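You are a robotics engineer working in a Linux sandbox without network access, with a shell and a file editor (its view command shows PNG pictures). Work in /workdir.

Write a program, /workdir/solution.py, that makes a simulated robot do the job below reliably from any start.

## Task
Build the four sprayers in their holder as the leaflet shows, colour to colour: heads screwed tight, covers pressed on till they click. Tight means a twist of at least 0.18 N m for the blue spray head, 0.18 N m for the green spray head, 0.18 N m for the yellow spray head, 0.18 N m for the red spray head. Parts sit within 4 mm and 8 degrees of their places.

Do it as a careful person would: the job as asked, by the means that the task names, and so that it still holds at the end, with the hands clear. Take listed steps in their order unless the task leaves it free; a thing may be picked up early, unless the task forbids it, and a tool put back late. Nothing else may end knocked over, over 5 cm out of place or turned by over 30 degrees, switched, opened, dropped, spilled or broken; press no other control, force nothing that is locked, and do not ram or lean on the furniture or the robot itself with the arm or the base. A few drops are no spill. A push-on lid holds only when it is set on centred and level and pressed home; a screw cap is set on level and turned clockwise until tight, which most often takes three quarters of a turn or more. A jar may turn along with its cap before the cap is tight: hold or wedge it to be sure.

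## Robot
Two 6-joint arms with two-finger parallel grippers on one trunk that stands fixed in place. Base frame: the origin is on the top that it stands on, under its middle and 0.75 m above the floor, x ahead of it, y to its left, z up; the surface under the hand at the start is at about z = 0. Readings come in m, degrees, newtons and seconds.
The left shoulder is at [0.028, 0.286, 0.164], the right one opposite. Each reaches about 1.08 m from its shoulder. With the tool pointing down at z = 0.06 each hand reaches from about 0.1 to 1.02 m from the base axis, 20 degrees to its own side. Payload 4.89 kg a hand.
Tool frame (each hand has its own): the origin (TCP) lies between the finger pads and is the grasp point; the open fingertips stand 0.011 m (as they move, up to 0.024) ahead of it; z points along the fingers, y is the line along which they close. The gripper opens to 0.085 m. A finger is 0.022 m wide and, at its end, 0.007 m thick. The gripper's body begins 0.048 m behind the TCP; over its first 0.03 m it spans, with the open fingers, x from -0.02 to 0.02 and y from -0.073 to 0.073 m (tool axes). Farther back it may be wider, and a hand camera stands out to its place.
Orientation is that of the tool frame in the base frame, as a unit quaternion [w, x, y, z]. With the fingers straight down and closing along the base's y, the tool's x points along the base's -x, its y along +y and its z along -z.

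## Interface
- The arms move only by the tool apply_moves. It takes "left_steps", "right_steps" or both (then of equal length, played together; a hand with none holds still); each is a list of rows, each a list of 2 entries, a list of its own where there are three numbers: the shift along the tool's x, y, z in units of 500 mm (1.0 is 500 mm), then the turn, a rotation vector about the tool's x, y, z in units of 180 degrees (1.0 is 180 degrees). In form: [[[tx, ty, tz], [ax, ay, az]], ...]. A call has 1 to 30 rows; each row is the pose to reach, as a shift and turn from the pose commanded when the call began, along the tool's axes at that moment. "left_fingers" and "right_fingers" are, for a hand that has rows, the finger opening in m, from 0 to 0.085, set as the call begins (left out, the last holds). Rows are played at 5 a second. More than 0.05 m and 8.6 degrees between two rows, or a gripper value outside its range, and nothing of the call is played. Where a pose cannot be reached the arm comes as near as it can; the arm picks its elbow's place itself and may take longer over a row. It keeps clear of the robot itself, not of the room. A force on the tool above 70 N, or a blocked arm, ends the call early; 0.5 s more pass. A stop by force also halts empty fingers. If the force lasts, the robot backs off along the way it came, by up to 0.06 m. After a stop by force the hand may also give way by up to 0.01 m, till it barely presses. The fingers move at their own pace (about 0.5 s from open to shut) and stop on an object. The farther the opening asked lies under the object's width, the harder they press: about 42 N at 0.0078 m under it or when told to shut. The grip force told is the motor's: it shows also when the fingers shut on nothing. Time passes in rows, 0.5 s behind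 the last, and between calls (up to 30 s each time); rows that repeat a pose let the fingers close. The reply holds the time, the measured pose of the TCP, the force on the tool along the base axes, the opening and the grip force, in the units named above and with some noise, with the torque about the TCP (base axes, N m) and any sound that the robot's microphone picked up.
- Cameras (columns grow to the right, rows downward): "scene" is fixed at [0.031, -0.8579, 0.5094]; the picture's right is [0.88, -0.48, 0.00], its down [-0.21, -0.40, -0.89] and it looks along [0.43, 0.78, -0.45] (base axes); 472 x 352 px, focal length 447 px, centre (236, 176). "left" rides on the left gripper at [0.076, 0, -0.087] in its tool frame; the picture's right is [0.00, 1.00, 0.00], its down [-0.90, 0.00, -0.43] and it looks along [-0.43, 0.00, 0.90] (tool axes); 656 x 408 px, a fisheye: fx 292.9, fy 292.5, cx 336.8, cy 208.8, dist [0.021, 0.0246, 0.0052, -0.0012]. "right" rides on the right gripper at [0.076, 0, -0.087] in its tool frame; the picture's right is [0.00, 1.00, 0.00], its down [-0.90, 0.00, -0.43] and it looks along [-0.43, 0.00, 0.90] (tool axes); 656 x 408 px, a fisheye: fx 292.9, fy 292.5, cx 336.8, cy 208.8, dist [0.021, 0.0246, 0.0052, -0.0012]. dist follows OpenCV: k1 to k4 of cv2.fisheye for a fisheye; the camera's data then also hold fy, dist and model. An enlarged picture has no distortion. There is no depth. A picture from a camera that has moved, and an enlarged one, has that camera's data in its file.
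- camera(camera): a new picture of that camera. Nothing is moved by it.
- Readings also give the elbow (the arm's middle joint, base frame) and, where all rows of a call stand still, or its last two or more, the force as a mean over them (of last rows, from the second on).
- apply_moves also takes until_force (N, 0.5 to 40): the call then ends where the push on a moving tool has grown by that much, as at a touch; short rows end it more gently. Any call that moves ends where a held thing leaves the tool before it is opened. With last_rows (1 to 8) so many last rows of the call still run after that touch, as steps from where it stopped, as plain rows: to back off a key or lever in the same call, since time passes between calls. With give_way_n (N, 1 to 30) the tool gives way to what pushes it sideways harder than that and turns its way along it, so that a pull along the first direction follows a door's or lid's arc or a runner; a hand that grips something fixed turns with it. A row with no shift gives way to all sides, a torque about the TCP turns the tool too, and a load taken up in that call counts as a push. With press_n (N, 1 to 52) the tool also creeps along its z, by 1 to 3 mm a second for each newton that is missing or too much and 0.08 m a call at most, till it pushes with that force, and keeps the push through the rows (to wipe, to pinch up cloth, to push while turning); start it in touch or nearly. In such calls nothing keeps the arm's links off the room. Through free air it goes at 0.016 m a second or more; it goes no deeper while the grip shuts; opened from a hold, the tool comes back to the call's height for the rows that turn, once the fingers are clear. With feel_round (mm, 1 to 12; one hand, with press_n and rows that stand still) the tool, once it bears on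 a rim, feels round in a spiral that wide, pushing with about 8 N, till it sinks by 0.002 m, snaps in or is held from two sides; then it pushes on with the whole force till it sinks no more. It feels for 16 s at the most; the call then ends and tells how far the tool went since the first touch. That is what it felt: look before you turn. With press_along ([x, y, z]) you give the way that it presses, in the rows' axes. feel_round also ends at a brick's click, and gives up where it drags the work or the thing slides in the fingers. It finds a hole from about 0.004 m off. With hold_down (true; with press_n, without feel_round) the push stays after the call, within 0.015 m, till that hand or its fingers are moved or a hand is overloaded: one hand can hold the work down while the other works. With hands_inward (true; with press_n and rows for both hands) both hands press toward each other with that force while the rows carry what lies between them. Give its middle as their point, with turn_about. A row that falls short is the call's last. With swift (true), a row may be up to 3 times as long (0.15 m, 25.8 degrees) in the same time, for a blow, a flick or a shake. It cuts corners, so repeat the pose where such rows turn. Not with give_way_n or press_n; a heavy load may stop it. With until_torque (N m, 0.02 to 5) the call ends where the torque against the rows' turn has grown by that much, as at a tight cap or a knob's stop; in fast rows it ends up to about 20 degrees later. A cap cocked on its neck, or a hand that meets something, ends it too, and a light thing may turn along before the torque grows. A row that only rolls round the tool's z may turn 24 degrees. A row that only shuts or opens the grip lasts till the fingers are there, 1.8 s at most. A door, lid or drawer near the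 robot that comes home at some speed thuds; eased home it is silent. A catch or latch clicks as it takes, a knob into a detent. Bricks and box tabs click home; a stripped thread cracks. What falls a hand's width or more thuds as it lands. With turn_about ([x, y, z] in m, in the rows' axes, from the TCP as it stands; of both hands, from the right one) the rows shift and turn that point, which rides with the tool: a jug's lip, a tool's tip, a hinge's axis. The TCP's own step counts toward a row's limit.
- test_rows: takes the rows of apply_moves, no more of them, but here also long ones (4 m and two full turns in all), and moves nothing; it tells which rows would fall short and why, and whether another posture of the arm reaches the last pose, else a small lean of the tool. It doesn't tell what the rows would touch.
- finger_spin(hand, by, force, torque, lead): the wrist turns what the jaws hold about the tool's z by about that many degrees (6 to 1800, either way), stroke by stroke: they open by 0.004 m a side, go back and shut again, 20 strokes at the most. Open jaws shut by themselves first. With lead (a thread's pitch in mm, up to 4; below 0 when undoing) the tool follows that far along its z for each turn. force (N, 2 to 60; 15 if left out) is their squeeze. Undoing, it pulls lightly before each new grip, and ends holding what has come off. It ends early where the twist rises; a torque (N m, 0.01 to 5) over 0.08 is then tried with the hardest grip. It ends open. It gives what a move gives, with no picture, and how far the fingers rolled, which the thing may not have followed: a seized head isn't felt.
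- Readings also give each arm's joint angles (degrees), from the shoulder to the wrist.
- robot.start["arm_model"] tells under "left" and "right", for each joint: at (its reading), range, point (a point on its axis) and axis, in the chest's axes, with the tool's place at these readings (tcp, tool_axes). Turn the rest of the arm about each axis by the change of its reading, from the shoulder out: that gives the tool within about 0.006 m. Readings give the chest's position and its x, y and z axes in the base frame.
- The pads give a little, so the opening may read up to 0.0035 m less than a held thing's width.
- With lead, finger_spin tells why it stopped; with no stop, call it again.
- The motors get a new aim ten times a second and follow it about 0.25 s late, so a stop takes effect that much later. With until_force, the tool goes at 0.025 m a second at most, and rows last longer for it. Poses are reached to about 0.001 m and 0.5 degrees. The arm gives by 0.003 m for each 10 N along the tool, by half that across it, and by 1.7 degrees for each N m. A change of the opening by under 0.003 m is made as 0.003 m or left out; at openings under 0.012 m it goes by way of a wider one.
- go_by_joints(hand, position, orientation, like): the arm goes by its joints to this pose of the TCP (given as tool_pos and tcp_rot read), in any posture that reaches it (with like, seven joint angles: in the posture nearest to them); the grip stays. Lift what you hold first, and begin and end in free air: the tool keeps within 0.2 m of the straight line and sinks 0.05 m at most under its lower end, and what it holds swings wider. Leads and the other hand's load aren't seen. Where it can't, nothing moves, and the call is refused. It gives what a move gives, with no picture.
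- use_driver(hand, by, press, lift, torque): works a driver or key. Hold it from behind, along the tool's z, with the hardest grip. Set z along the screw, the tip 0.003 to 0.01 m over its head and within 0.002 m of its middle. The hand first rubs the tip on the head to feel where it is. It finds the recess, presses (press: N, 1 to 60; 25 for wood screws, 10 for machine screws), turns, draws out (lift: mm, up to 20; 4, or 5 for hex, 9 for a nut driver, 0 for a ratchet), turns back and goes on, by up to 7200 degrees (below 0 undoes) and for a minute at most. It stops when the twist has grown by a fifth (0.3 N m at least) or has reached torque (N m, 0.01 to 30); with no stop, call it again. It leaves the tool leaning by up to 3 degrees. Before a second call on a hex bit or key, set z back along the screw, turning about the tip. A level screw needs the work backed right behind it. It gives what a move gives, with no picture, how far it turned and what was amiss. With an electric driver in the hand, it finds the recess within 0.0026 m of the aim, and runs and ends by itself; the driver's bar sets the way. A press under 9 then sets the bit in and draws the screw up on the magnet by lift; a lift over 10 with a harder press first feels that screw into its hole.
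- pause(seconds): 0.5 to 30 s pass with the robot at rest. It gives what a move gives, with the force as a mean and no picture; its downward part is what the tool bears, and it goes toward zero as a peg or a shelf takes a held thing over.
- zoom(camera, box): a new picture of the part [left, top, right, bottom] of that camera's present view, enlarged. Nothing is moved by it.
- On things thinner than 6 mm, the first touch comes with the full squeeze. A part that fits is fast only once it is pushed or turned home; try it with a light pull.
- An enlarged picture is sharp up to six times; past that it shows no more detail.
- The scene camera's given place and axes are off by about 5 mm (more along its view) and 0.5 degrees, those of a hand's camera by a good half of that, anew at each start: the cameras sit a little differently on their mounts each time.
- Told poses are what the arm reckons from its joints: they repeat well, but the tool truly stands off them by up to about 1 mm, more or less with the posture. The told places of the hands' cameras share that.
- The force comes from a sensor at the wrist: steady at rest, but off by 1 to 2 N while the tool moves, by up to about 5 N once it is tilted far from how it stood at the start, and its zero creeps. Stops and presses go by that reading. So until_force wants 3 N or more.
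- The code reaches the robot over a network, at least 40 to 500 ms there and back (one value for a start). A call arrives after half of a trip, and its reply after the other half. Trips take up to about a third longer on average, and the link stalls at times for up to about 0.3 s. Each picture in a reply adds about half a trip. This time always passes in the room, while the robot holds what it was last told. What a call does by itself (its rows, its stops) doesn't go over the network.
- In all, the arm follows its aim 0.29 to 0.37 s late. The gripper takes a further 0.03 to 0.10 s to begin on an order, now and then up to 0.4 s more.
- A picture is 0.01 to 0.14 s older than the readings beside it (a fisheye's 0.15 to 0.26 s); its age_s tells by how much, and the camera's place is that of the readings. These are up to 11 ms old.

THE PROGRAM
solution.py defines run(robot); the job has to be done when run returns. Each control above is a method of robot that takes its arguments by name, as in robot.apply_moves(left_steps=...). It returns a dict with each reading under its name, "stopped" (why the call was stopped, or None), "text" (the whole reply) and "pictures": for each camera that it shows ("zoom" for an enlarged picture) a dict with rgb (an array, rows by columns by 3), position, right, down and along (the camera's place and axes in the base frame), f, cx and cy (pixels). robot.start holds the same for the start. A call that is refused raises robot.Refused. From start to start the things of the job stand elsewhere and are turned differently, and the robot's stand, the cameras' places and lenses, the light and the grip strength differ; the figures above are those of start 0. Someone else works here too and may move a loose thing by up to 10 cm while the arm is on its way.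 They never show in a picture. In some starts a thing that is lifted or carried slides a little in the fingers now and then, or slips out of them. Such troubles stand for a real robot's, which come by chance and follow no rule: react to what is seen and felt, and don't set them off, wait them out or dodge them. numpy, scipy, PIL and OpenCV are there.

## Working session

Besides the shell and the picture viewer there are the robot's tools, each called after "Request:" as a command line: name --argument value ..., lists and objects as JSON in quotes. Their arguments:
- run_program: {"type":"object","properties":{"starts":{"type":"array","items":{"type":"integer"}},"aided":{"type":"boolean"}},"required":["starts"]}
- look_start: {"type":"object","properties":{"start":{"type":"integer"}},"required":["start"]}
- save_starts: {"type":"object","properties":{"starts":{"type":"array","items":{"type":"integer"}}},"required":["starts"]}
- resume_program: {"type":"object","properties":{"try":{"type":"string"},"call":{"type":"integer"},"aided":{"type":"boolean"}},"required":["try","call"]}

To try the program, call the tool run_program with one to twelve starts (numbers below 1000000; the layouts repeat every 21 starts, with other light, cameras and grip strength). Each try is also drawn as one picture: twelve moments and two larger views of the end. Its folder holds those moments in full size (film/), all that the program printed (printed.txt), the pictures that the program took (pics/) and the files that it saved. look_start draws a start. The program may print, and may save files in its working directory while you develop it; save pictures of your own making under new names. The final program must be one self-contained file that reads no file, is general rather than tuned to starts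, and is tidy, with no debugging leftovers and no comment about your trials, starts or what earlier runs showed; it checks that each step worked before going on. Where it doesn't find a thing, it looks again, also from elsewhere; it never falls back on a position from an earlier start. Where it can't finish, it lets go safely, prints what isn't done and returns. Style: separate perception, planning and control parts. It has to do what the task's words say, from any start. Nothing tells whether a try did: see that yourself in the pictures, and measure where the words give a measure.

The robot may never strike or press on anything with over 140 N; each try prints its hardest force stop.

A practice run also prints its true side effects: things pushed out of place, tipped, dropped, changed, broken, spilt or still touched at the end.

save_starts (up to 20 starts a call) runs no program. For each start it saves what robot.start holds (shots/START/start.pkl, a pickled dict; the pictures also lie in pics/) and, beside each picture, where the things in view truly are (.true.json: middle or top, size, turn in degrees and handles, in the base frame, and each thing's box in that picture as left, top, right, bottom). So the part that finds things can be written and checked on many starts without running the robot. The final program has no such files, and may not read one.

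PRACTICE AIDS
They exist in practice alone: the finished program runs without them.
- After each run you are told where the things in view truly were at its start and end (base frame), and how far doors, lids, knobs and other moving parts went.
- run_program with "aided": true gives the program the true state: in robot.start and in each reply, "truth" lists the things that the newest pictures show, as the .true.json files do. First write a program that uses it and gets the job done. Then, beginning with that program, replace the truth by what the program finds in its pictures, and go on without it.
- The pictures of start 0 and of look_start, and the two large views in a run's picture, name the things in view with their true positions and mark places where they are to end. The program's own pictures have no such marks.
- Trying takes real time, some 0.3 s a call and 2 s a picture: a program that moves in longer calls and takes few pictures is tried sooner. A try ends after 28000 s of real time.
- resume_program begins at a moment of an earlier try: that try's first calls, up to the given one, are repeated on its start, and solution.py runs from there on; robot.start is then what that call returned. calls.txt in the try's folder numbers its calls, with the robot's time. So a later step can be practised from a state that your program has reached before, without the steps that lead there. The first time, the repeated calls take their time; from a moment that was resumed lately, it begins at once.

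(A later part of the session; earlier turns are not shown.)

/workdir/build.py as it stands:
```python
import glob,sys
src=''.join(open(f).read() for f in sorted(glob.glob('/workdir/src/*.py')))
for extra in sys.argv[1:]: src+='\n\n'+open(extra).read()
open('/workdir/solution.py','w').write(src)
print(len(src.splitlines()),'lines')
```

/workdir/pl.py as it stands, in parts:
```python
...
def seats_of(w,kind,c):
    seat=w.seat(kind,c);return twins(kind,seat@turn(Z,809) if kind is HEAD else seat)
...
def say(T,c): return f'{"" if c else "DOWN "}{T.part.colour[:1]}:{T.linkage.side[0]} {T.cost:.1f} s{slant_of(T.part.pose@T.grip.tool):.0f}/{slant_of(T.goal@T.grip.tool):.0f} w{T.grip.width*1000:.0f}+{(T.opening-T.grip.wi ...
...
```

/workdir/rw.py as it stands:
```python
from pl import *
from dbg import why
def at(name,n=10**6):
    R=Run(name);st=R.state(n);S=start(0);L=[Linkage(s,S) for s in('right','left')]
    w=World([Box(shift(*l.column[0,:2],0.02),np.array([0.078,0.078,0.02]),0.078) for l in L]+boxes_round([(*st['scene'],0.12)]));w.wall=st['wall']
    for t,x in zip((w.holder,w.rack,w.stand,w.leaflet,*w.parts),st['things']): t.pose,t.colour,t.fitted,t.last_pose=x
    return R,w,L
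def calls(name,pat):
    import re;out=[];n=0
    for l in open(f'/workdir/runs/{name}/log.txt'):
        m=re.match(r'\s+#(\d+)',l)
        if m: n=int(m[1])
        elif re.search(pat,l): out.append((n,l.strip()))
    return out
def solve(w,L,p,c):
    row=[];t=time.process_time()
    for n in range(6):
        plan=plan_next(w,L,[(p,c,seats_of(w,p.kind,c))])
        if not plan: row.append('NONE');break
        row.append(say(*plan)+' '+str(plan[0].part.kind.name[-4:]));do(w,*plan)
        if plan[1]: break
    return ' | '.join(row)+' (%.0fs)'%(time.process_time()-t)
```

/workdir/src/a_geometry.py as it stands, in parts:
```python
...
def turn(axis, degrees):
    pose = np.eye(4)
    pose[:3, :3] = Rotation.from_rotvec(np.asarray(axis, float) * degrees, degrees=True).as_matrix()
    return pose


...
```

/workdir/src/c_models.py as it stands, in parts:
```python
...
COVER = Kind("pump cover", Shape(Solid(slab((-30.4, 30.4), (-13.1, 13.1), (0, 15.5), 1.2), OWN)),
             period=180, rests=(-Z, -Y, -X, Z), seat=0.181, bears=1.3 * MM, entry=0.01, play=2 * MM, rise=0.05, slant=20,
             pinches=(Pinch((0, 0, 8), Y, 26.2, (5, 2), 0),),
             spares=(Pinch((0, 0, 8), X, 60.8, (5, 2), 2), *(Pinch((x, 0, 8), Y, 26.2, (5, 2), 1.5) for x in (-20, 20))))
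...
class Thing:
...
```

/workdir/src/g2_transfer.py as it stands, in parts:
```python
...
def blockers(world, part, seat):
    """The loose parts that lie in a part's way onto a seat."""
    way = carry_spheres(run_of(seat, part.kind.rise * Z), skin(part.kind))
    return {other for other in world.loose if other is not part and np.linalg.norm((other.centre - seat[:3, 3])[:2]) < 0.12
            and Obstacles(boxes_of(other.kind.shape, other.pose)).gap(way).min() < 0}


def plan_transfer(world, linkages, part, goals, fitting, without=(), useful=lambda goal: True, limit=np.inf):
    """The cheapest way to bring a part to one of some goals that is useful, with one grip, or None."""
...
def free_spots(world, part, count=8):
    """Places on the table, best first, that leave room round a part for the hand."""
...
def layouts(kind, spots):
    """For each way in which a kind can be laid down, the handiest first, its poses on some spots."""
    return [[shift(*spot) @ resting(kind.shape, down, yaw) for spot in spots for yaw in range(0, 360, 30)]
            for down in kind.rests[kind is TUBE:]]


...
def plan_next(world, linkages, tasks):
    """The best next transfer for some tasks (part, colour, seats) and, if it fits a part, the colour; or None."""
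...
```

Request:
run_program --starts '[220,221,222,223,224,225,226,227,228,229]' --aided true

```text
start 220: the program ran to its end; ended at 1718 s after 721 calls; force stops 0; side effects: none; picture: runs/058_start220/film.png
truly, at the start (base frame, m): blue label bottle middle [0.439, -0.169, 0.073], turned 10.0 degrees; blue neck ring middle [0.107, -0.105, 0.006], turned 61.0 degrees; dip tube middle [0.267, -0.38, 0.083], turned -90.0 degrees; green label bottle middle [0.479, 0.184, 0.073], turned 162.0 degrees; green neck ring middle [0.279, -0.231, 0.006], turned 140.0 degrees; dip tube middle [0.336, -0.38, 0.083], turned -90.0 degrees; yellow label bottle middle [0.473, -0.472, 0.073], turned -132.0 degrees; yellow neck ring middle [0.27, -0.002, 0.006], turned -19.0 degrees; dip tube middle [0.403, -0.38, 0.083], turned -90.0 degrees; red label bottle middle [0.443, 0.025, 0.073], turned -128.0 degrees; red neck ring middle [0.172, 0.0, 0.006], turned -108.0 degrees; dip tube middle [0.472, -0.381, 0.083], turned -90.0 degrees; blue spray head middle [0.103, 0.173, 0.029], turned -93.0 degrees; blue pump cover middle [0.218, -0.079, 0.008], turned 13.0 degrees; green spray head middle [0.251, 0.158, 0.029], turned -43.0 degrees; green pump cover middle [0.137, 0.076, 0.008], turned 84.0 degrees
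truly, at the end (base frame, m): blue label bottle middle [0.345, 0.095, 0.079], turned 88.0 degrees; blue neck ring middle [0.344, 0.095, 0.128], turned 95.0 degrees; dip tube middle [0.345, 0.095, 0.091], turned -57.0 degrees; green label bottle middle [0.345, -0.015, 0.079], turned 88.0 degrees; green neck ring middle [0.346, -0.014, 0.128], turned 159.0 degrees; dip tube middle [0.345, -0.236, 0.091], turned -67.0 degrees; yellow label bottle middle [0.345, -0.125, 0.079], turned -92.0 degrees; yellow neck ring middle [0.345, -0.124, 0.128], turned -128.0 degrees; dip tube middle [0.345, -0.125, 0.091], turned -61.0 degrees; red label bottle middle [0.345, -0.235, 0.079], turned -92.0 degrees; red neck ring middle [0.346, -0.236, 0.128], turned -104.0 degrees; dip tube middle [0.345, -0.014, 0.091], turned -121.0 degrees; blue spray head middle [0.345, 0.084, 0.163], turned -88.0 degrees; blue pump cover middle [0.345, 0.091, 0.189], turned 91.0 degrees; green spray head middle [0.345, -0.026, 0.163], turned -88.0 degrees; green pump cover middle [0.345, -0.019, 0.189], turned 92.0 degrees
Setback: the yellow bottle was dropped.
Setback: the blue bottle was dropped.
Setback: the yellow neck ring was dropped.
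Setback: the dip tube was dropped.
Setback: the dip tube does not show where it was seen.
Setback: the green spray head was dropped.
Setback: the green pump cover was dropped.
Setback: the blue pump cover was dropped.
All four sprayers are built.
calls 721 cpu 158

start 221: the program ran to its end; ended at 1566 s after 748 calls; force stops 0; side effects: none; picture: runs/058_start221/film.png
truly, at the start (base frame, m): blue label bottle middle [0.381, -0.451, 0.073], turned -75.0 degrees; blue neck ring middle [0.201, -0.024, 0.006], turned 31.0 degrees; dip tube middle [0.217, -0.38, 0.083], turned -90.0 degrees; green label bottle middle [0.372, 0.02, 0.073], turned 173.0 degrees; green neck ring middle [0.07, -0.161, 0.006], turned 47.0 degrees; dip tube middle [0.286, -0.38, 0.083], turned -90.0 degrees; yellow label bottle middle [0.391, -0.304, 0.073], turned 31.0 degrees; yellow neck ring middle [0.076, -0.082, 0.006], turned 155.0 degrees; dip tube middle [0.353, -0.38, 0.083], turned -90.0 degrees; red label bottle middle [0.381, -0.145, 0.073], turned 115.0 degrees; red neck ring middle [0.135, -0.003, 0.006], turned 176.0 degrees; dip tube middle [0.422, -0.381, 0.083], turned -90.0 degrees; blue spray head middle [0.302, 0.364, 0.029], turned -90.0 degrees; blue pump cover middle [0.458, 0.347, 0.008], turned 90.0 degrees; green spray head middle [0.166, 0.3, 0.032], turned 159.0 degrees; green pump cover middle [0.392, 0.144, 0.008], turned 110.0 degrees
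truly, at the end (base frame, m): blue label bottle middle [0.295, 0.095, 0.079], turned 88.0 degrees; blue neck ring middle [0.295, 0.095, 0.128], turned 3.0 degrees; dip tube middle [0.295, 0.095, 0.091], turned -139.0 degrees; green label bottle middle [0.295, -0.015, 0.079], turned 88.0 degrees; green neck ring middle [0.295, -0.015, 0.128], turned 71.0 degrees; dip tube middle [0.295, -0.125, 0.091], turned 41.0 degrees; yellow label bottle middle [0.295, -0.125, 0.079], turned 89.0 degrees; yellow neck ring middle [0.295, -0.124, 0.128], turned -66.0 degrees; dip tube middle [0.296, -0.235, 0.091], turned -72.0 degrees; red label bottle middle [0.295, -0.235, 0.079], turned 88.0 degrees; red neck ring middle [0.295, -0.236, 0.128], turned -142.0 degrees; dip tube middle [0.295, -0.015, 0.091], turned -51.0 degrees; blue spray head middle [0.295, 0.084, 0.163], turned -92.0 degrees; blue pump cover middle [0.295, 0.091, 0.189], turned 88.0 degrees; green spray head middle [0.295, -0.026, 0.163], turned -91.0 degrees; green pump cover middle [0.295, -0.019, 0.189], turned 89.0 degrees
Setback: the red bottle was dropped.
Setback: the red neck ring was dropped.
Setback: the way to the green neck ring is no longer free.
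Setback: the way to the green neck ring is no longer free.
Setback: the blue neck ring was dropped.
Setback: the dip tube was dropped.
Setback: the dip tube does not show where it was seen.
Setback: the red pump cover was dropped.
Setback: the blue pump cover was dropped.
Setback: the yellow pump cover was dropped.
All four sprayers are built.
calls 748 cpu 154

start 222: the program ran to its end; ended at 2889 s after 1401 calls; force stops 0; side effects: sp cover blue is still touched; picture: runs/058_start222/film.png
truly, at the start (base frame, m): blue label bottle middle [0.204, -0.139, 0.073], turned -100.0 degrees; blue neck ring middle [0.408, -0.225, 0.006], turned 84.0 degrees; dip tube middle [0.217, -0.33, 0.083], turned -90.0 degrees; green label bottle middle [0.472, 0.238, 0.073], turned -178.0 degrees; green neck ring middle [0.206, -0.232, 0.006], turned 121.0 degrees; dip tube middle [0.286, -0.33, 0.083], turned -90.0 degrees; yellow label bottle middle [0.093, -0.191, 0.073], turned -6.0 degrees; yellow neck ring middle [0.216, -0.065, 0.006], turned -75.0 degrees; dip tube middle [0.353, -0.33, 0.083], turned -90.0 degrees; red label bottle middle [0.368, 0.106, 0.073], turned 173.0 degrees; red neck ring middle [0.12, 0.017, 0.006], turned -48.0 degrees; dip tube middle [0.422, -0.331, 0.083], turned -90.0 degrees; blue pump cover middle [0.38, 0.172, 0.008], turned -2.0 degrees; green pump cover middle [0.029, 0.095, 0.008], turned 148.0 degrees; yellow spray head middle [0.379, 0.407, 0.029], turned 7.0 degrees; yellow pump cover middle [0.174, 0.152, 0.008], turned 53.0 degrees
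truly, at the end (base frame, m): blue label bottle middle [0.295, 0.145, 0.079], turned -92.0 degrees; blue neck ring middle [0.296, 0.144, 0.128], turned 116.0 degrees; green label bottle middle [0.295, 0.035, 0.079], turned 89.0 degrees; green neck ring middle [0.296, 0.035, 0.128], turned 159.0 degrees; yellow label bottle middle [0.295, -0.075, 0.079], turned 88.0 degrees; yellow neck ring middle [0.295, -0.075, 0.128], turned -19.0 degrees; red label bottle middle [0.295, -0.185, 0.079], turned 89.0 degrees; red neck ring middle [0.296, -0.186, 0.128], turned -39.0 degrees; blue spray head middle [0.295, 0.134, 0.163], turned -88.0 degrees; blue pump cover middle [0.541, 0.28, 0.073], turned 60.0 degrees; green spray head middle [0.295, 0.024, 0.163], turned -93.0 degrees; green pump cover middle [0.295, 0.031, 0.189], turned 87.0 degrees; yellow spray head middle [0.295, -0.086, 0.163], turned -91.0 degrees; yellow pump cover middle [0.295, -0.079, 0.189], turned 88.0 degrees; red spray head middle [0.294, -0.196, 0.163], turned -93.0 degrees; red pump cover middle [0.295, -0.189, 0.189], turned 86.0 degrees
Setback: the green bottle was dropped.
Setback: the green bottle does not sit as it should.
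Setback: the red neck ring was dropped.
Setback: the yellow neck ring was dropped.
Setback: the dip tube was dropped.
Setback: the blue dip tube does not sit as it should.
Setback: the blue dip tube does not show where it was seen.
Setback: the red spray head was dropped.
Setback: the yellow spray head was dropped.
Setback: the green spray head was dropped.
Setback: the red pump cover was dropped.
Setback: the blue pump cover was dropped.
Setback: the blue pump cover has slipped.
Setback: the blue pump cover has slipped.
CUT
calls 1401 cpu 360

start 223: the program ran to its end; ended at 1878 s after 894 calls; force stops 0; side effects: none; picture: runs/058_start223/film.png
truly, at the start (base frame, m): blue label bottle middle [0.405, 0.077, 0.073], turned 17.0 degrees; blue neck ring middle [0.224, 0.013, 0.006], turned -167.0 degrees; dip tube middle [0.217, -0.23, 0.083], turned -90.0 degrees; green label bottle middle [0.275, 0.507, 0.073], turned -178.0 degrees; green neck ring middle [0.048, -0.192, 0.006], turned -70.0 degrees; dip tube middle [0.286, -0.23, 0.083], turned -90.0 degrees; yellow label bottle middle [0.163, -0.096, 0.073], turned 175.0 degrees; yellow neck ring middle [0.101, 0.115, 0.006], turned 67.0 degrees; dip tube middle [0.353, -0.23, 0.083], turned -90.0 degrees; red label bottle middle [0.381, 0.254, 0.073], turned 1.0 degrees; red neck ring middle [0.325, -0.326, 0.006], turned -25.0 degrees; dip tube middle [0.422, -0.23, 0.083], turned -90.0 degrees; blue spray head middle [0.514, 0.366, 0.029], turned -107.0 degrees; blue pump cover middle [0.231, 0.343, 0.008], turned 17.0 degrees; green spray head middle [0.406, 0.172, 0.029], turned -153.0 degrees; green pump cover middle [0.059, 0.228, 0.008], turned -80.0 degrees
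truly, at the end (base frame, m): blue label bottle middle [0.295, 0.245, 0.079], turned 88.0 degrees; blue neck ring middle [0.296, 0.245, 0.128], turned -176.0 degrees; green label bottle middle [0.295, 0.135, 0.079], turned 88.0 degrees; green neck ring middle [0.294, 0.135, 0.128], turned -49.0 degrees; dip tube middle [0.295, 0.026, 0.091], turned -82.0 degrees; yellow label bottle middle [0.295, 0.025, 0.079], turned -91.0 degrees; yellow neck ring middle [0.296, 0.024, 0.128], turned 17.0 degrees; red label bottle middle [0.295, -0.085, 0.079], turned -92.0 degrees; red neck ring middle [0.296, -0.085, 0.128], turned 48.0 degrees; dip tube middle [0.295, 0.136, 0.091], turned -53.0 degrees; blue spray head middle [0.295, 0.234, 0.163], turned -91.0 degrees; blue pump cover middle [0.295, 0.241, 0.189], turned 88.0 degrees; green spray head middle [0.295, 0.124, 0.163], turned -90.0 degrees; green pump cover middle [0.295, 0.131, 0.189], turned -90.0 degrees; yellow spray head middle [0.296, 0.014, 0.163], turned -87.0 degrees; yellow pump cover middle [0.295, 0.021, 0.189], turned -88.0 degrees
Setback: the yellow bottle was dropped.
Setback: the red neck ring was dropped.
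Setback: the green neck ring has slipped.
Setback: the blue neck ring was dropped.
Setback: the dip tube was dropped.
Setback: the dip tube has slipped.
Setback: the yellow spray head has slipped.
Setback: the green spray head was dropped.
Setback: the blue spray head was dropped.
Setback: the green spray head has slipped.
Setback: the red pump cover has slipped.
Setback: the yellow pump cover was dropped.
All four sprayers are built.
calls 894 cpu 201

start 224: the program ran to its end; ended at 1722 s after 743 calls; force stops 0; side effects: none; picture: runs/058_start224/film.png
truly, at the start (base frame, m): blue label bottle middle [0.613, -0.38, 0.073], turned -161.0 degrees; blue neck ring middle [0.23, -0.037, 0.006], turned 3.0 degrees; dip tube middle [0.267, -0.38, 0.083], turned -90.0 degrees; green label bottle middle [0.556, 0.29, 0.073], turned -87.0 degrees; green neck ring middle [0.292, -0.47, 0.006], turned -153.0 degrees; dip tube middle [0.336, -0.38, 0.083], turned -90.0 degrees; yellow label bottle middle [0.417, -0.166, 0.073], turned -50.0 degrees; yellow neck ring middle [0.164, -0.377, 0.006], turned 162.0 degrees; dip tube middle [0.403, -0.38, 0.083], turned -90.0 degrees; red label bottle middle [0.444, -0.026, 0.073], turned -104.0 degrees; red neck ring middle [0.278, -0.215, 0.006], turned 66.0 degrees; dip tube middle [0.472, -0.38, 0.083], turned -90.0 degrees; blue spray head middle [0.171, 0.275, 0.029], turned 174.0 degrees; blue pump cover middle [0.238, 0.111, 0.008], turned -123.0 degrees; green spray head middle [0.433, 0.377, 0.029], turned -74.0 degrees; green pump cover middle [0.155, 0.048, 0.008], turned 87.0 degrees
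truly, at the end (base frame, m): blue label bottle middle [0.345, 0.095, 0.079], turned -92.0 degrees; blue neck ring middle [0.346, 0.095, 0.128], turned -87.0 degrees; dip tube middle [0.345, -0.014, 0.091], turned -45.0 degrees; green label bottle middle [0.345, -0.015, 0.079], turned 88.0 degrees; green neck ring middle [0.344, -0.016, 0.128], turned 161.0 degrees; dip tube middle [0.345, -0.235, 0.091], turned -66.0 degrees; yellow label bottle middle [0.345, -0.125, 0.079], turned -92.0 degrees; yellow neck ring middle [0.347, -0.124, 0.128], turned -160.0 degrees; dip tube middle [0.345, 0.095, 0.091], turned -70.0 degrees; red label bottle middle [0.345, -0.235, 0.079], turned -92.0 degrees; red neck ring middle [0.346, -0.235, 0.128], turned 79.0 degrees; dip tube middle [0.345, -0.126, 0.091], turned -49.0 degrees; blue spray head middle [0.345, 0.084, 0.163], turned -89.0 degrees; blue pump cover middle [0.345, 0.091, 0.189], turned -89.0 degrees; green spray head middle [0.345, -0.026, 0.163], turned -88.0 degrees; green pump cover middle [0.345, -0.019, 0.189], turned 91.0 degrees
Setback: the green bottle was dropped.
Setback: the green neck ring was dropped.
Setback: the blue neck ring was dropped.
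Setback: the yellow neck ring was dropped.
Setback: the dip tube was dropped.
Setback: the dip tube was dropped.
Setback: the dip tube does not show where it was seen.
Setback: the dip tube does not show where it was seen.
Setback: the blue spray head was dropped.
All four sprayers are built.
calls 743 cpu 234

start 225: the program ran to its end; ended at 1511 s after 692 calls; force stops 0; side effects: none; picture: runs/058_start225/film.png
truly, at the start (base frame, m): blue label bottle middle [0.325, -0.248, 0.073], turned -140.0 degrees; blue neck ring middle [0.318, -0.169, 0.006], turned 96.0 degrees; dip tube middle [0.167, -0.33, 0.083], turned -90.0 degrees; green label bottle middle [0.354, 0.139, 0.073], turned 8.0 degrees; green neck ring middle [0.254, -0.41, 0.006], turned 146.0 degrees; dip tube middle [0.236, -0.33, 0.083], turned -90.0 degrees; yellow label bottle middle [0.346, -0.009, 0.073], turned 53.0 degrees; yellow neck ring middle [0.118, -0.031, 0.006], turned 22.0 degrees; dip tube middle [0.303, -0.33, 0.083], turned -90.0 degrees; red label bottle middle [0.352, -0.096, 0.073], turned 142.0 degrees; red neck ring middle [0.324, -0.41, 0.006], turned 98.0 degrees; dip tube middle [0.372, -0.331, 0.083], turned -90.0 degrees; blue spray head middle [0.205, 0.423, 0.029], turned 62.0 degrees; blue pump cover middle [-0.019, 0.223, 0.008], turned -119.0 degrees; green spray head middle [0.176, 0.211, 0.03], turned 165.0 degrees; green pump cover middle [0.364, 0.227, 0.008], turned 138.0 degrees
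truly, at the end (base frame, m): blue label bottle middle [0.245, 0.145, 0.079], turned -92.0 degrees; blue neck ring middle [0.245, 0.144, 0.128], turned 109.0 degrees; green label bottle middle [0.245, 0.035, 0.079], turned 88.0 degrees; green neck ring middle [0.245, 0.036, 0.128], turned 160.0 degrees; dip tube middle [0.245, -0.184, 0.091], turned -88.0 degrees; yellow label bottle middle [0.245, -0.075, 0.079], turned 88.0 degrees; yellow neck ring middle [0.246, -0.075, 0.128], turned 137.0 degrees; dip tube middle [0.245, 0.035, 0.091], turned -83.0 degrees; red label bottle middle [0.245, -0.185, 0.079], turned 88.0 degrees; red neck ring middle [0.246, -0.183, 0.128], turned 124.0 degrees; dip tube middle [0.246, -0.075, 0.091], turned -53.0 degrees; blue spray head middle [0.245, 0.134, 0.163], turned -88.0 degrees; blue pump cover middle [0.245, 0.141, 0.189], turned -88.0 degrees; green spray head middle [0.245, 0.024, 0.163], turned -89.0 degrees; green pump cover middle [0.245, 0.031, 0.189], turned 91.0 degrees; yellow spray head middle [0.244, -0.086, 0.163], turned -94.0 degrees
Setback: the yellow bottle was dropped.
Setback: the yellow neck ring was dropped.
Setback: the yellow spray head was dropped.
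Setback: the blue spray head does not show where it was seen.
Setback: the left arm finds no free way.
Setback: the left arm finds no free way.
Setback: the left arm finds no free way.
Setback: the left arm finds no free way.
All four sprayers are built.
calls 692 cpu 151

start 226: the program ran to its end; ended at 1691 s after 774 calls; force stops 0; side effects: none; picture: runs/058_start226/film.png
truly, at the start (base frame, m): blue label bottle middle [0.403, -0.073, 0.073], turned -41.0 degrees; blue neck ring middle [0.148, -0.15, 0.006], turned -58.0 degrees; dip tube middle [0.217, -0.33, 0.083], turned -90.0 degrees; green label bottle middle [0.35, 0.23, 0.073], turned -65.0 degrees; green neck ring middle [0.396, -0.197, 0.006], turned 103.0 degrees; dip tube middle [0.286, -0.33, 0.083], turned -90.0 degrees; yellow label bottle middle [0.261, -0.424, 0.073], turned -103.0 degrees; yellow neck ring middle [0.207, -0.049, 0.006], turned -168.0 degrees; dip tube middle [0.353, -0.33, 0.083], turned -90.0 degrees; red label bottle middle [0.412, 0.017, 0.073], turned 150.0 degrees; red neck ring middle [0.147, -0.236, 0.006], turned -123.0 degrees; dip tube middle [0.422, -0.33, 0.083], turned -90.0 degrees; blue spray head middle [0.205, 0.047, 0.029], turned 82.0 degrees; blue pump cover middle [0.137, -0.055, 0.008], turned -55.0 degrees; green spray head middle [0.063, 0.166, 0.029], turned -23.0 degrees; green pump cover middle [0.046, -0.078, 0.008], turned -176.0 degrees
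truly, at the end (base frame, m): blue label bottle middle [0.295, 0.145, 0.079], turned -92.0 degrees; blue neck ring middle [0.295, 0.145, 0.128], turned -92.0 degrees; dip tube middle [0.295, 0.144, 0.091], turned -78.0 degrees; green label bottle middle [0.295, 0.035, 0.079], turned -92.0 degrees; green neck ring middle [0.296, 0.035, 0.128], turned 119.0 degrees; dip tube middle [0.295, 0.035, 0.091], turned -75.0 degrees; yellow label bottle middle [0.295, -0.075, 0.079], turned -92.0 degrees; yellow neck ring middle [0.296, -0.074, 0.128], turned -128.0 degrees; dip tube middle [0.295, -0.184, 0.091], turned -86.0 degrees; red label bottle middle [0.295, -0.185, 0.079], turned 89.0 degrees; red neck ring middle [0.296, -0.184, 0.128], turned -90.0 degrees; dip tube middle [0.295, -0.075, 0.091], turned -62.0 degrees; blue spray head middle [0.295, 0.134, 0.163], turned -89.0 degrees; blue pump cover middle [0.295, 0.141, 0.189], turned -89.0 degrees; green spray head middle [0.295, 0.024, 0.163], turned -89.0 degrees; green pump cover middle [0.295, 0.031, 0.189], turned -89.0 degrees
Setback: the blue bottle was dropped.
Setback: the red neck ring has slipped.
Setback: the blue neck ring was dropped.
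Setback: the blue neck ring does not show where it was seen.
Setback: the dip tube was dropped.
Setback: the dip tube was dropped.
Setback: the dip tube has slipped.
Setback: the red spray head was dropped.
Setback: the red pump cover was dropped.
All four sprayers are built.
calls 774 cpu 205

start 227: the program ran to its end; ended at 1649 s after 683 calls; force stops 0; side effects: none; picture: runs/058_start227/film.png
truly, at the start (base frame, m): blue label bottle middle [0.454, -0.078, 0.073], turned 172.0 degrees; blue neck ring middle [0.266, -0.174, 0.006], turned 17.0 degrees; dip tube middle [0.267, -0.38, 0.083], turned -90.0 degrees; green label bottle middle [0.145, 0.106, 0.073], turned -58.0 degrees; green neck ring middle [0.475, -0.204, 0.006], turned -90.0 degrees; dip tube middle [0.336, -0.38, 0.083], turned -90.0 degrees; yellow label bottle middle [0.4, -0.471, 0.073], turned -166.0 degrees; yellow neck ring middle [0.231, -0.095, 0.006], turned -123.0 degrees; dip tube middle [0.403, -0.38, 0.083], turned -90.0 degrees; red label bottle middle [0.411, -0.233, 0.073], turned 86.0 degrees; red neck ring middle [0.261, -0.279, 0.006], turned -149.0 degrees; dip tube middle [0.472, -0.381, 0.083], turned -90.0 degrees; blue spray head middle [0.407, 0.401, 0.029], turned -160.0 degrees; blue pump cover middle [0.463, 0.098, 0.008], turned -177.0 degrees; green spray head middle [0.149, 0.25, 0.029], turned -78.0 degrees; green pump cover middle [0.307, 0.323, 0.008], turned 171.0 degrees
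truly, at the end (base frame, m): blue label bottle middle [0.345, 0.095, 0.079], turned -92.0 degrees; blue neck ring middle [0.344, 0.094, 0.128], turned 119.0 degrees; dip tube middle [0.344, 0.094, 0.091], turned -64.0 degrees; green label bottle middle [0.345, -0.015, 0.079], turned -92.0 degrees; green neck ring middle [0.346, -0.014, 0.128], turned 35.0 degrees; yellow label bottle middle [0.345, -0.125, 0.079], turned -92.0 degrees; yellow neck ring middle [0.345, -0.126, 0.128], turned -113.0 degrees; red label bottle middle [0.419, 0.204, 0.028], turned -98.0 degrees; red neck ring middle [0.261, -0.279, 0.006], turned -149.0 degrees; dip tube middle [0.472, -0.381, 0.083], turned -90.0 degrees; blue spray head middle [0.345, 0.084, 0.163], turned -90.0 degrees; blue pump cover middle [0.345, 0.091, 0.189], turned -90.0 degrees; green spray head middle [0.345, -0.026, 0.163], turned -89.0 degrees; green pump cover middle [0.345, -0.019, 0.189], turned 90.0 degrees; yellow spray head middle [0.345, -0.136, 0.163], turned -89.0 degrees; yellow pump cover middle [0.345, -0.129, 0.189], turned -89.0 degrees
Setback: the red bottle was dropped.
Setback: the yellow bottle was dropped.
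Leaving the red sprayer: its bottle is nowhere to be seen.
Setback: the yellow neck ring does not show where it was seen.
Setback: the green neck ring was dropped.
Setback: the blue neck ring was dropped.
Setback: the blue spray head was dropped.
Setback: the yellow pump cover was dropped.
Not fitted: red bottle, red neck ring, red dip tube, red spray head, red pump cover.
calls 683 cpu 369

start 228: the program ran to its end; ended at 1623 s after 818 calls; force stops 0; side effects: none; picture: runs/058_start228/film.png
truly, at the start (base frame, m): blue label bottle middle [0.418, -0.046, 0.073], turned 124.0 degrees; blue neck ring middle [0.268, 0.04, 0.006], turned -135.0 degrees; dip tube middle [0.267, -0.33, 0.083], turned -90.0 degrees; green label bottle middle [0.458, 0.11, 0.073], turned 53.0 degrees; green neck ring middle [0.165, -0.339, 0.006], turned 13.0 degrees; dip tube middle [0.336, -0.33, 0.083], turned -93.0 degrees; yellow label bottle middle [0.583, -0.37, 0.073], turned 162.0 degrees; yellow neck ring middle [0.198, -0.272, 0.006], turned -158.0 degrees; dip tube middle [0.403, -0.33, 0.083], turned -90.0 degrees; red label bottle middle [0.245, -0.151, 0.073], turned -99.0 degrees; red neck ring middle [0.151, -0.166, 0.006], turned 35.0 degrees; dip tube middle [0.472, -0.331, 0.083], turned -90.0 degrees; blue spray head middle [0.43, 0.2, 0.029], turned -157.0 degrees; blue pump cover middle [0.253, 0.104, 0.008], turned 5.0 degrees; green spray head middle [0.138, 0.045, 0.029], turned -99.0 degrees; green pump cover middle [0.283, 0.419, 0.008], turned 75.0 degrees
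truly, at the end (base frame, m): blue label bottle middle [0.345, 0.145, 0.079], turned 88.0 degrees; blue neck ring middle [0.344, 0.144, 0.128], turned 160.0 degrees; dip tube middle [0.345, 0.034, 0.091], turned -65.0 degrees; green label bottle middle [0.345, 0.035, 0.079], turned 88.0 degrees; green neck ring middle [0.346, 0.034, 0.128], turned 38.0 degrees; dip tube middle [0.345, 0.144, 0.091], turned 23.0 degrees; yellow label bottle middle [0.345, -0.075, 0.079], turned 88.0 degrees; yellow neck ring middle [0.344, -0.074, 0.128], turned -142.0 degrees; dip tube middle [0.345, -0.185, 0.091], turned -65.0 degrees; red label bottle middle [0.345, -0.185, 0.079], turned -92.0 degrees; red neck ring middle [0.344, -0.185, 0.128], turned -44.0 degrees; dip tube middle [0.345, -0.075, 0.091], turned -62.0 degrees; blue spray head middle [0.345, 0.134, 0.163], turned -89.0 degrees; blue pump cover middle [0.345, 0.141, 0.189], turned -89.0 degrees; green spray head middle [0.345, 0.024, 0.163], turned -87.0 degrees; green pump cover middle [0.345, 0.031, 0.189], turned -88.0 degrees
Setback: the red bottle was dropped.
Setback: the yellow bottle was dropped.
Setback: the red neck ring was dropped.
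Setback: the green neck ring was dropped.
Setback: the blue neck ring was dropped.
Setback: the dip tube was dropped.
Setback: the green spray head was dropped.
Setback: the yellow pump cover was dropped.
Setback: the green pump cover was dropped.
All four sprayers are built.
calls 818 cpu 147

start 229: the program ran to its end; ended at 1594 s after 692 calls; force stops 0; side effects: none; picture: runs/058_start229/film.png
truly, at the start (base frame, m): blue label bottle middle [0.415, 0.03, 0.073], turned 116.0 degrees; blue neck ring middle [0.414, -0.087, 0.006], turned 120.0 degrees; dip tube middle [0.267, -0.18, 0.083], turned -90.0 degrees; green label bottle middle [0.433, 0.262, 0.073], turned -98.0 degrees; green neck ring middle [0.179, 0.16, 0.006], turned -57.0 degrees; dip tube middle [0.336, -0.18, 0.083], turned -90.0 degrees; yellow label bottle middle [0.548, -0.201, 0.073], turned 8.0 degrees; yellow neck ring middle [0.268, 0.098, 0.006], turned 17.0 degrees; dip tube middle [0.403, -0.18, 0.083], turned -90.0 degrees; red label bottle middle [0.418, 0.18, 0.073], turned -31.0 degrees; red neck ring middle [0.319, -0.304, 0.006], turned 111.0 degrees; dip tube middle [0.472, -0.181, 0.083], turned -90.0 degrees; blue spray head middle [0.337, 0.517, 0.031], turned -120.0 degrees; blue pump cover middle [0.168, 0.564, 0.008], turned 151.0 degrees; green spray head middle [0.232, 0.339, 0.029], turned -85.0 degrees; green pump cover middle [0.22, -0.028, 0.008], turned 59.0 degrees
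truly, at the end (base frame, m): blue label bottle middle [0.345, 0.295, 0.079], turned 88.0 degrees; blue neck ring middle [0.346, 0.295, 0.128], turned -150.0 degrees; green label bottle middle [0.345, 0.185, 0.079], turned -92.0 degrees; green neck ring middle [0.345, 0.186, 0.128], turned -64.0 degrees; dip tube middle [0.345, 0.295, 0.091], turned 177.0 degrees; yellow label bottle middle [0.345, 0.075, 0.079], turned 88.0 degrees; yellow neck ring middle [0.346, 0.075, 0.128], turned 18.0 degrees; dip tube middle [0.179, 0.104, 0.008], turned 106.0 degrees; red label bottle middle [-0.046, 0.172, 0.022], turned -148.0 degrees; red neck ring middle [0.319, -0.304, 0.006], turned 111.0 degrees; dip tube middle [0.345, 0.075, 0.091], turned -82.0 degrees; blue spray head middle [0.344, 0.284, 0.163], turned -92.0 degrees; blue pump cover middle [0.345, 0.291, 0.189], turned 87.0 degrees; green spray head middle [0.345, 0.174, 0.163], turned -89.0 degrees; green pump cover middle [0.345, 0.181, 0.189], turned 91.0 degrees; yellow spray head middle [0.345, 0.064, 0.163], turned -89.0 degrees
Setback: the red bottle was dropped.
Setback: the yellow bottle was dropped.
Leaving the red sprayer: its bottle is nowhere to be seen.
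Setback: the dip tube was dropped.
Setback: the dip tube was dropped.
Setback: the dip tube does not show where it was seen.
Setback: the blue pump cover was dropped.
Not fitted: red bottle, red neck ring, red dip tube, red spray head, red pump cover.
calls 692 cpu 591
```

```bash
cd /workdir; grep -nE "^-- (DROP|searched|drag|pick)|GIVE UP|TROUBLE" runs/058_start222/log.txt | cut -c1-150 | grep -A200 "DROP blue pump" | head -42; echo; for s in 227 229; do grep -nE "^-- (DROP|searched)|GIVE UP" runs/058_start$s/log.txt | cut -c1-150 | head -6; done
```

```text
1185:-- DROP blue pump cover from [338 215 202] height 194 thud w 0
1186:!! TROUBLE the blue pump cover was dropped
1196:-- searched blue pump cover calls 5 at [450 459 8] tilt 180  | true [452 459 8] tilt 180
1198:-- pick green pump cover [29 95 8] right cost 5.3 slant 20 w 61 open 81 release 81 to [140.0 200.0 -0.0]
1222:-- pick green pump cover [140 200 8] right cost 0.5 slant 0 w 26 open 46 release 46 to [295.6 32.0 181.2]
1249:-- pick blue pump cover [450 459 8] left cost 1.6 slant 10 w 26 open 46 release 46 to [540.0 280.0 15.5]
1272:-- pick blue pump cover [540 280 8] left cost 0.0 slant 0 w 26 open 46 release 46 to [540.0 280.0 15.5]
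1295:-- pick blue pump cover [540 280 8] left cost 0.0 slant 0 w 26 open 46 release 46 to [540.0 280.0 15.5]
1317:-- pick blue pump cover [540 280 8] left cost 0.0 slant 0 w 26 open 46 release 46 to [540.0 280.0 15.5]
1339:-- pick blue pump cover [540 280 8] left cost 0.0 slant 0 w 26 open 46 release 46 to [540.0 280.0 15.5]
1361:-- pick blue pump cover [540 280 8] left cost 0.0 slant 0 w 26 open 46 release 46 to [540.0 280.0 15.5]
1383:-- pick blue pump cover [540 280 8] left cost 0.0 slant 0 w 26 open 46 release 46 to [540.0 280.0 15.5]
1405:-- pick blue pump cover [540 280 8] left cost 0.0 slant 0 w 26 open 46 release 46 to [540.0 280.0 15.5]
1427:-- pick blue pump cover [540 280 8] left cost 0.0 slant 0 w 26 open 46 release 46 to [540.0 280.0 15.5]
1449:-- pick blue pump cover [540 280 8] left cost 0.0 slant 0 w 26 open 46 release 46 to [540.0 280.0 15.5]
1471:-- pick blue pump cover [540 280 8] left cost 0.0 slant 0 w 26 open 46 release 46 to [540.0 280.0 15.5]
1493:-- pick blue pump cover [540 280 8] left cost 0.0 slant 0 w 26 open 46 release 46 to [540.0 280.0 15.5]
1515:-- pick blue pump cover [540 280 8] left cost 0.0 slant 0 w 26 open 46 release 46 to [540.0 280.0 15.5]
1537:-- pick blue pump cover [540 280 8] left cost 0.0 slant 0 w 26 open 46 release 46 to [540.0 280.0 15.5]
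1559:-- pick blue pump cover [540 280 8] left cost 0.0 slant 0 w 26 open 46 release 46 to [540.0 280.0 15.5]
1581:-- pick blue pump cover [540 280 8] left cost 0.0 slant 0 w 26 open 46 release 46 to [540.0 280.0 15.5]
1603:-- pick blue pump cover [540 280 8] left cost 0.0 slant 0 w 26 open 46 release 46 to [540.0 280.0 15.5]
1625:-- pick blue pump cover [540 280 8] left cost 0.0 slant 0 w 26 open 46 release 46 to [540.0 280.0 15.5]
1647:-- pick blue pump cover [540 280 8] left cost 0.0 slant 0 w 26 open 46 release 46 to [540.0 280.0 15.5]
1664:!! TROUBLE the blue pump cover has slipped
1672:-- searched blue pump cover calls 4 at [538 279 8] tilt 180  | true [538 280 8] tilt 180
1674:-- pick blue pump cover [538 279 8] left cost 0.1 slant 0 w 26 open 46 release 46 to [540.0 280.0 15.5]
1696:-- pick blue pump cover [540 280 8] left cost 0.0 slant 0 w 26 open 46 release 46 to [540.0 280.0 15.5]
1719:-- pick blue pump cover [540 280 8] left cost 0.0 slant 0 w 26 open 46 release 46 to [540.0 280.0 15.5]
1741:-- pick blue pump cover [540 280 8] left cost 0.0 slant 0 w 26 open 46 release 46 to [540.0 280.0 15.5]
1763:-- pick blue pump cover [540 280 8] left cost 0.0 slant 0 w 26 open 46 release 46 to [540.0 280.0 15.5]
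1785:-- pick blue pump cover [540 280 8] left cost 0.0 slant 0 w 26 open 46 release 46 to [540.0 280.0 15.5]
1807:-- pick blue pump cover [540 280 8] left cost 0.0 slant 0 w 26 open 46 release 46 to [540.0 280.0 15.5]
1829:-- pick blue pump cover [540 280 8] left cost 0.0 slant 0 w 26 open 46 release 46 to [540.0 280.0 15.5]
1851:-- pick blue pump cover [540 280 8] left cost 0.0 slant 0 w 26 open 46 release 46 to [540.0 280.0 15.5]
1873:-- pick blue pump cover [540 280 8] left cost 0.0 slant 0 w 26 open 46 release 46 to [540.0 280.0 15.5]
1895:-- pick blue pump cover [540 280 8] left cost 0.0 slant 0 w 26 open 46 release 46 to [540.0 280.0 15.5]
1917:-- pick blue pump cover [540 280 8] left cost 0.0 slant 0 w 26 open 46 release 46 to [540.0 280.0 15.5]
1939:-- pick blue pump cover [540 280 8] left cost 0.0 slant 0 w 26 open 46 release 46 to [540.0 280.0 15.5]
1961:-- pick blue pump cover [540 280 8] left cost 0.0 slant 0 w 26 open 46 release 46 to [540.0 280.0 15.5]
1983:-- pick blue pump cover [540 280 8] left cost 0.0 slant 0 w 26 open 46 release 46 to [540.0 280.0 15.5]
1994:!! TROUBLE the blue pump cover has slipped

53:-- DROP red bottle from [378 -234 140] height 67  w 24
232:-- searched red bottle calls 57 NOT FOUND  | true [287 250 394] tilt 12
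247:-- DROP yellow bottle from [460 -300 268] height 195 thud w 0
259:-- searched yellow bottle calls 4 at [460 -298 73] tilt 0  | true [461 -298 73] tilt 0
453:!! GIVE UP ['red'] its bottle is nowhere to be seen
484:-- searched yellow neck ring calls 7 at [152 -146 5] tilt 0  | true [152 -146 6] tilt 0
53:-- DROP red bottle from [289 23 139] height 66  w 25
228:-- searched red bottle calls 61 NOT FOUND  | true [292 246 394] tilt 12
243:-- DROP yellow bottle from [546 -200 335] height 262 thud w 0
254:-- searched yellow bottle calls 4 at [547 -198 73] tilt 0  | true [547 -199 73] tilt 0
442:!! GIVE UP ['red'] its bottle is nowhere to be seen
539:-- DROP dip tube from [363 -162 148] height 73  w 0
```

```bash
cd /workdir && python build.py exp/debug.py && sed -n 1249,1272p runs/058_start222/log.txt | cut -c1-150 | tail -4; cat > t2.py <<'EOF'
from rw import *
n=calls('058_start222','pick blue pump cover .540')[0][0]
R,w,L=at('058_start222',n)
p=[p for p in w.parts if p.kind is COVER and p.colour=='blue'][0]
print(n,np.round(p.pose,3))
seats=seats_of(w,COVER,'blue')
spots=free_spots(w,p);print(np.round(spots,2).tolist())
rests=layouts(COVER,spots)
print('blockers',blockers(w,p,seats[0]))
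for rank,goals in enumerate(rests):
    T=plan_transfer(w,L,p,goals,False)
    print(rank,T and say(T,None),T and np.round(T.goal[:3,3]*1000))
    if T:
        trial=Thing(COVER,'blue',T.goal)
        print('   fit',(lambda F:F and say(F,'x'))(plan_transfer(w,L,trial,seats,True,(p,))),[ (lambda F:F and say(F,None))(plan_transfer(w,L,trial,g,False,(p,))) for g in rests[:rank]])
for g in rests[0][::12]:
    trial=Thing(COVER,'blue',g);print((lambda F:F and say(F,'x'))(plan_transfer(w,L,trial,seats,True,(p,))),end='; ')
T=plan_next(w,L,[(p,'blue',seats)]);print(say(*T),np.round(T[0].goal,2))
EOF
OMP_NUM_THREADS=1 python t2.py
```

```text
2712 lines
  #850 t1919 l 1 fingers=0.0462 [538.0 277.2 26.6] yaw 59.9 F [0.1 -0.8 0.3] Tz 0.01 w 46.0 0 q 65   
  #851 t1921 l 5  [538.0 277.4 197.8] yaw 59.8 F [0.0 -1.0 -0.3] Tz -0.01 w 46.0 0 q 65   
== advance pump cover ['blue'] after call 851 cpu 161
-- pick blue pump cover [540 280 8] left cost 0.0 slant 0 w 26 open 46 release 46 to [540.0 280.0 15.5]
851 [[ 0.5    0.866  0.     0.54 ]
 [ 0.866 -0.5   -0.     0.28 ]
 [ 0.     0.    -1.     0.016]
 [ 0.     0.     0.     1.   ]]
[[0.16, -0.1], [0.16, 0.1], [0.16, -0.2], [0.18, 0.0], [0.14, 0.2], [0.54, 0.28], [0.54, -0.34], [0.3, 0.44]]
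blockers set()
0 None None
1 None None
2 DOWN b:l 5.2 s30/60 w26+20 [307. 436.  30.]
   fit None [None, None]
3 DOWN b:l 0.0 s0/0 w26+20 [540. 280.  16.]
   fit None [None, None, 'DOWN b:l 5.2 s30/60 w26+20']
b:l 0.7 s0/0 w26+20; b:r 0.7 s0/0 w26+20; b:l 0.6 s0/0 w26+20; b:l 2.3 s10/10 w26+20; b:r 0.7 s0/0 w26+20; b:l 0.7 s0/0 w26+20; b:r 0.6 s0/0 w26+20; b:r 2.9 s0/0 w26+20; DOWN b:l 0.0 s0/0 w26+20 [[ 0.5   0.87  0.    0.54]
 [ 0.87 -0.5  -0.    0.28]
 [ 0.    0.   -1.    0.02]
 [ 0.    0.    0.    1.  ]]
```

```bash
cd /workdir && cat > t3.py <<'EOF'
exec(open('t2.py').read().split("print('blockers'")[0])
for rank in 1,2:
  print('rank',rank)
  for i,spot in enumerate(spots):
    row=[]
    for g in rests[rank][12*i:12*i+12]:
        a=plan_transfer(w,L,p,[g],False) or plan_transfer(w,L,p,[g@turn(Z,180)],False)
        trial=Thing(COVER,'blue',g)
        b=plan_transfer(w,L,trial,rests[0],False,(p,))
        row.append((f'{a.cost:2.0f}' if a else ' -')+'/'+(f'{b.cost:<2.0f}' if b else '- '))
    print(np.round(spot,2),' '.join(row))
EOF
time OMP_NUM_THREADS=1 python t3.py
```

```text
851 [[ 0.5    0.866  0.     0.54 ]
 [ 0.866 -0.5   -0.     0.28 ]
 [ 0.     0.    -1.     0.016]
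 [ 0.     0.     0.     1.   ]]
[[0.16, -0.1], [0.16, 0.1], [0.16, -0.2], [0.18, 0.0], [0.14, 0.2], [0.54, 0.28], [0.54, -0.34], [0.3, 0.44]]
rank 1
[ 0.16 -0.1 ]  -/9   -/-   -/-   -/-   -/-   -/-   -/12  -/-   -/-   -/13  -/-   -/9 
[0.16 0.1 ]  -/12  -/-   -/-   -/-   -/-   -/9   -/9   -/9   -/-   -/13  -/-   9/- 
[ 0.16 -0.2 ]  -/-   -/-   -/-   -/-   -/-   -/10  -/9   -/9   -/11  -/-   -/9   -/- 
[0.18 0.  ]  -/9   -/-   -/-   -/-   -/-   -/-   -/9   -/-   -/-   -/-   -/-   -/- 
[0.14 0.2 ]  -/9   -/11  -/-   -/-   -/9   -/-   -/-   -/-   -/10  -/-  10/-   -/10
[0.54 0.28]  -/-   -/-   -/-   -/-   -/-   -/8   -/8   -/8   -/8   -/9   -/9   -/11
[ 0.54 -0.34]  -/7   -/8   -/-   -/-   -/-   9/-   7/-   -/-   -/-   -/-   -/9   -/8 
[0.3  0.44]  -/-   -/10  -/7   -/-   -/-   -/-   -/-   -/-   8/-   -/-   -/-   -/- 
rank 2
[ 0.16 -0.1 ]  -/8   -/5   -/6   -/6   -/12  -/-   -/-   -/-   -/7   -/6   -/-   -/- 
[0.16 0.1 ]  -/8   -/-   -/-   -/6   -/10  -/-   -/-   -/-   -/5   -/6   -/5   -/6 
[ 0.16 -0.2 ]  -/-   -/6   -/-   -/-   -/6   -/-   -/-   -/-   -/7   -/5   -/6   -/7 
[0.18 0.  ]  -/-   -/12  -/7   -/5   -/-   -/-   -/-   -/-   -/-   -/5   -/9   -/10
[0.14 0.2 ]  -/-   -/-   -/7   -/6   -/6   -/-   -/-   -/5   -/5   -/-   -/-   -/7 
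[0.54 0.28]  -/6   -/6   -/8   -/-   -/-   -/-   -/-   -/-   -/5   -/5   -/6   -/5 
[ 0.54 -0.34]  -/6   -/6   -/5   -/5   -/5   -/-   -/-   -/-   -/-   -/-   -/10  -/- 
[0.3  0.44]  -/-   -/-   -/-   -/9   -/5   -/5   -/-   -/-   -/-   -/-   -/-   5/- 
real	5m59.208s
user	5m42.682s
sys	0m16.261s
```

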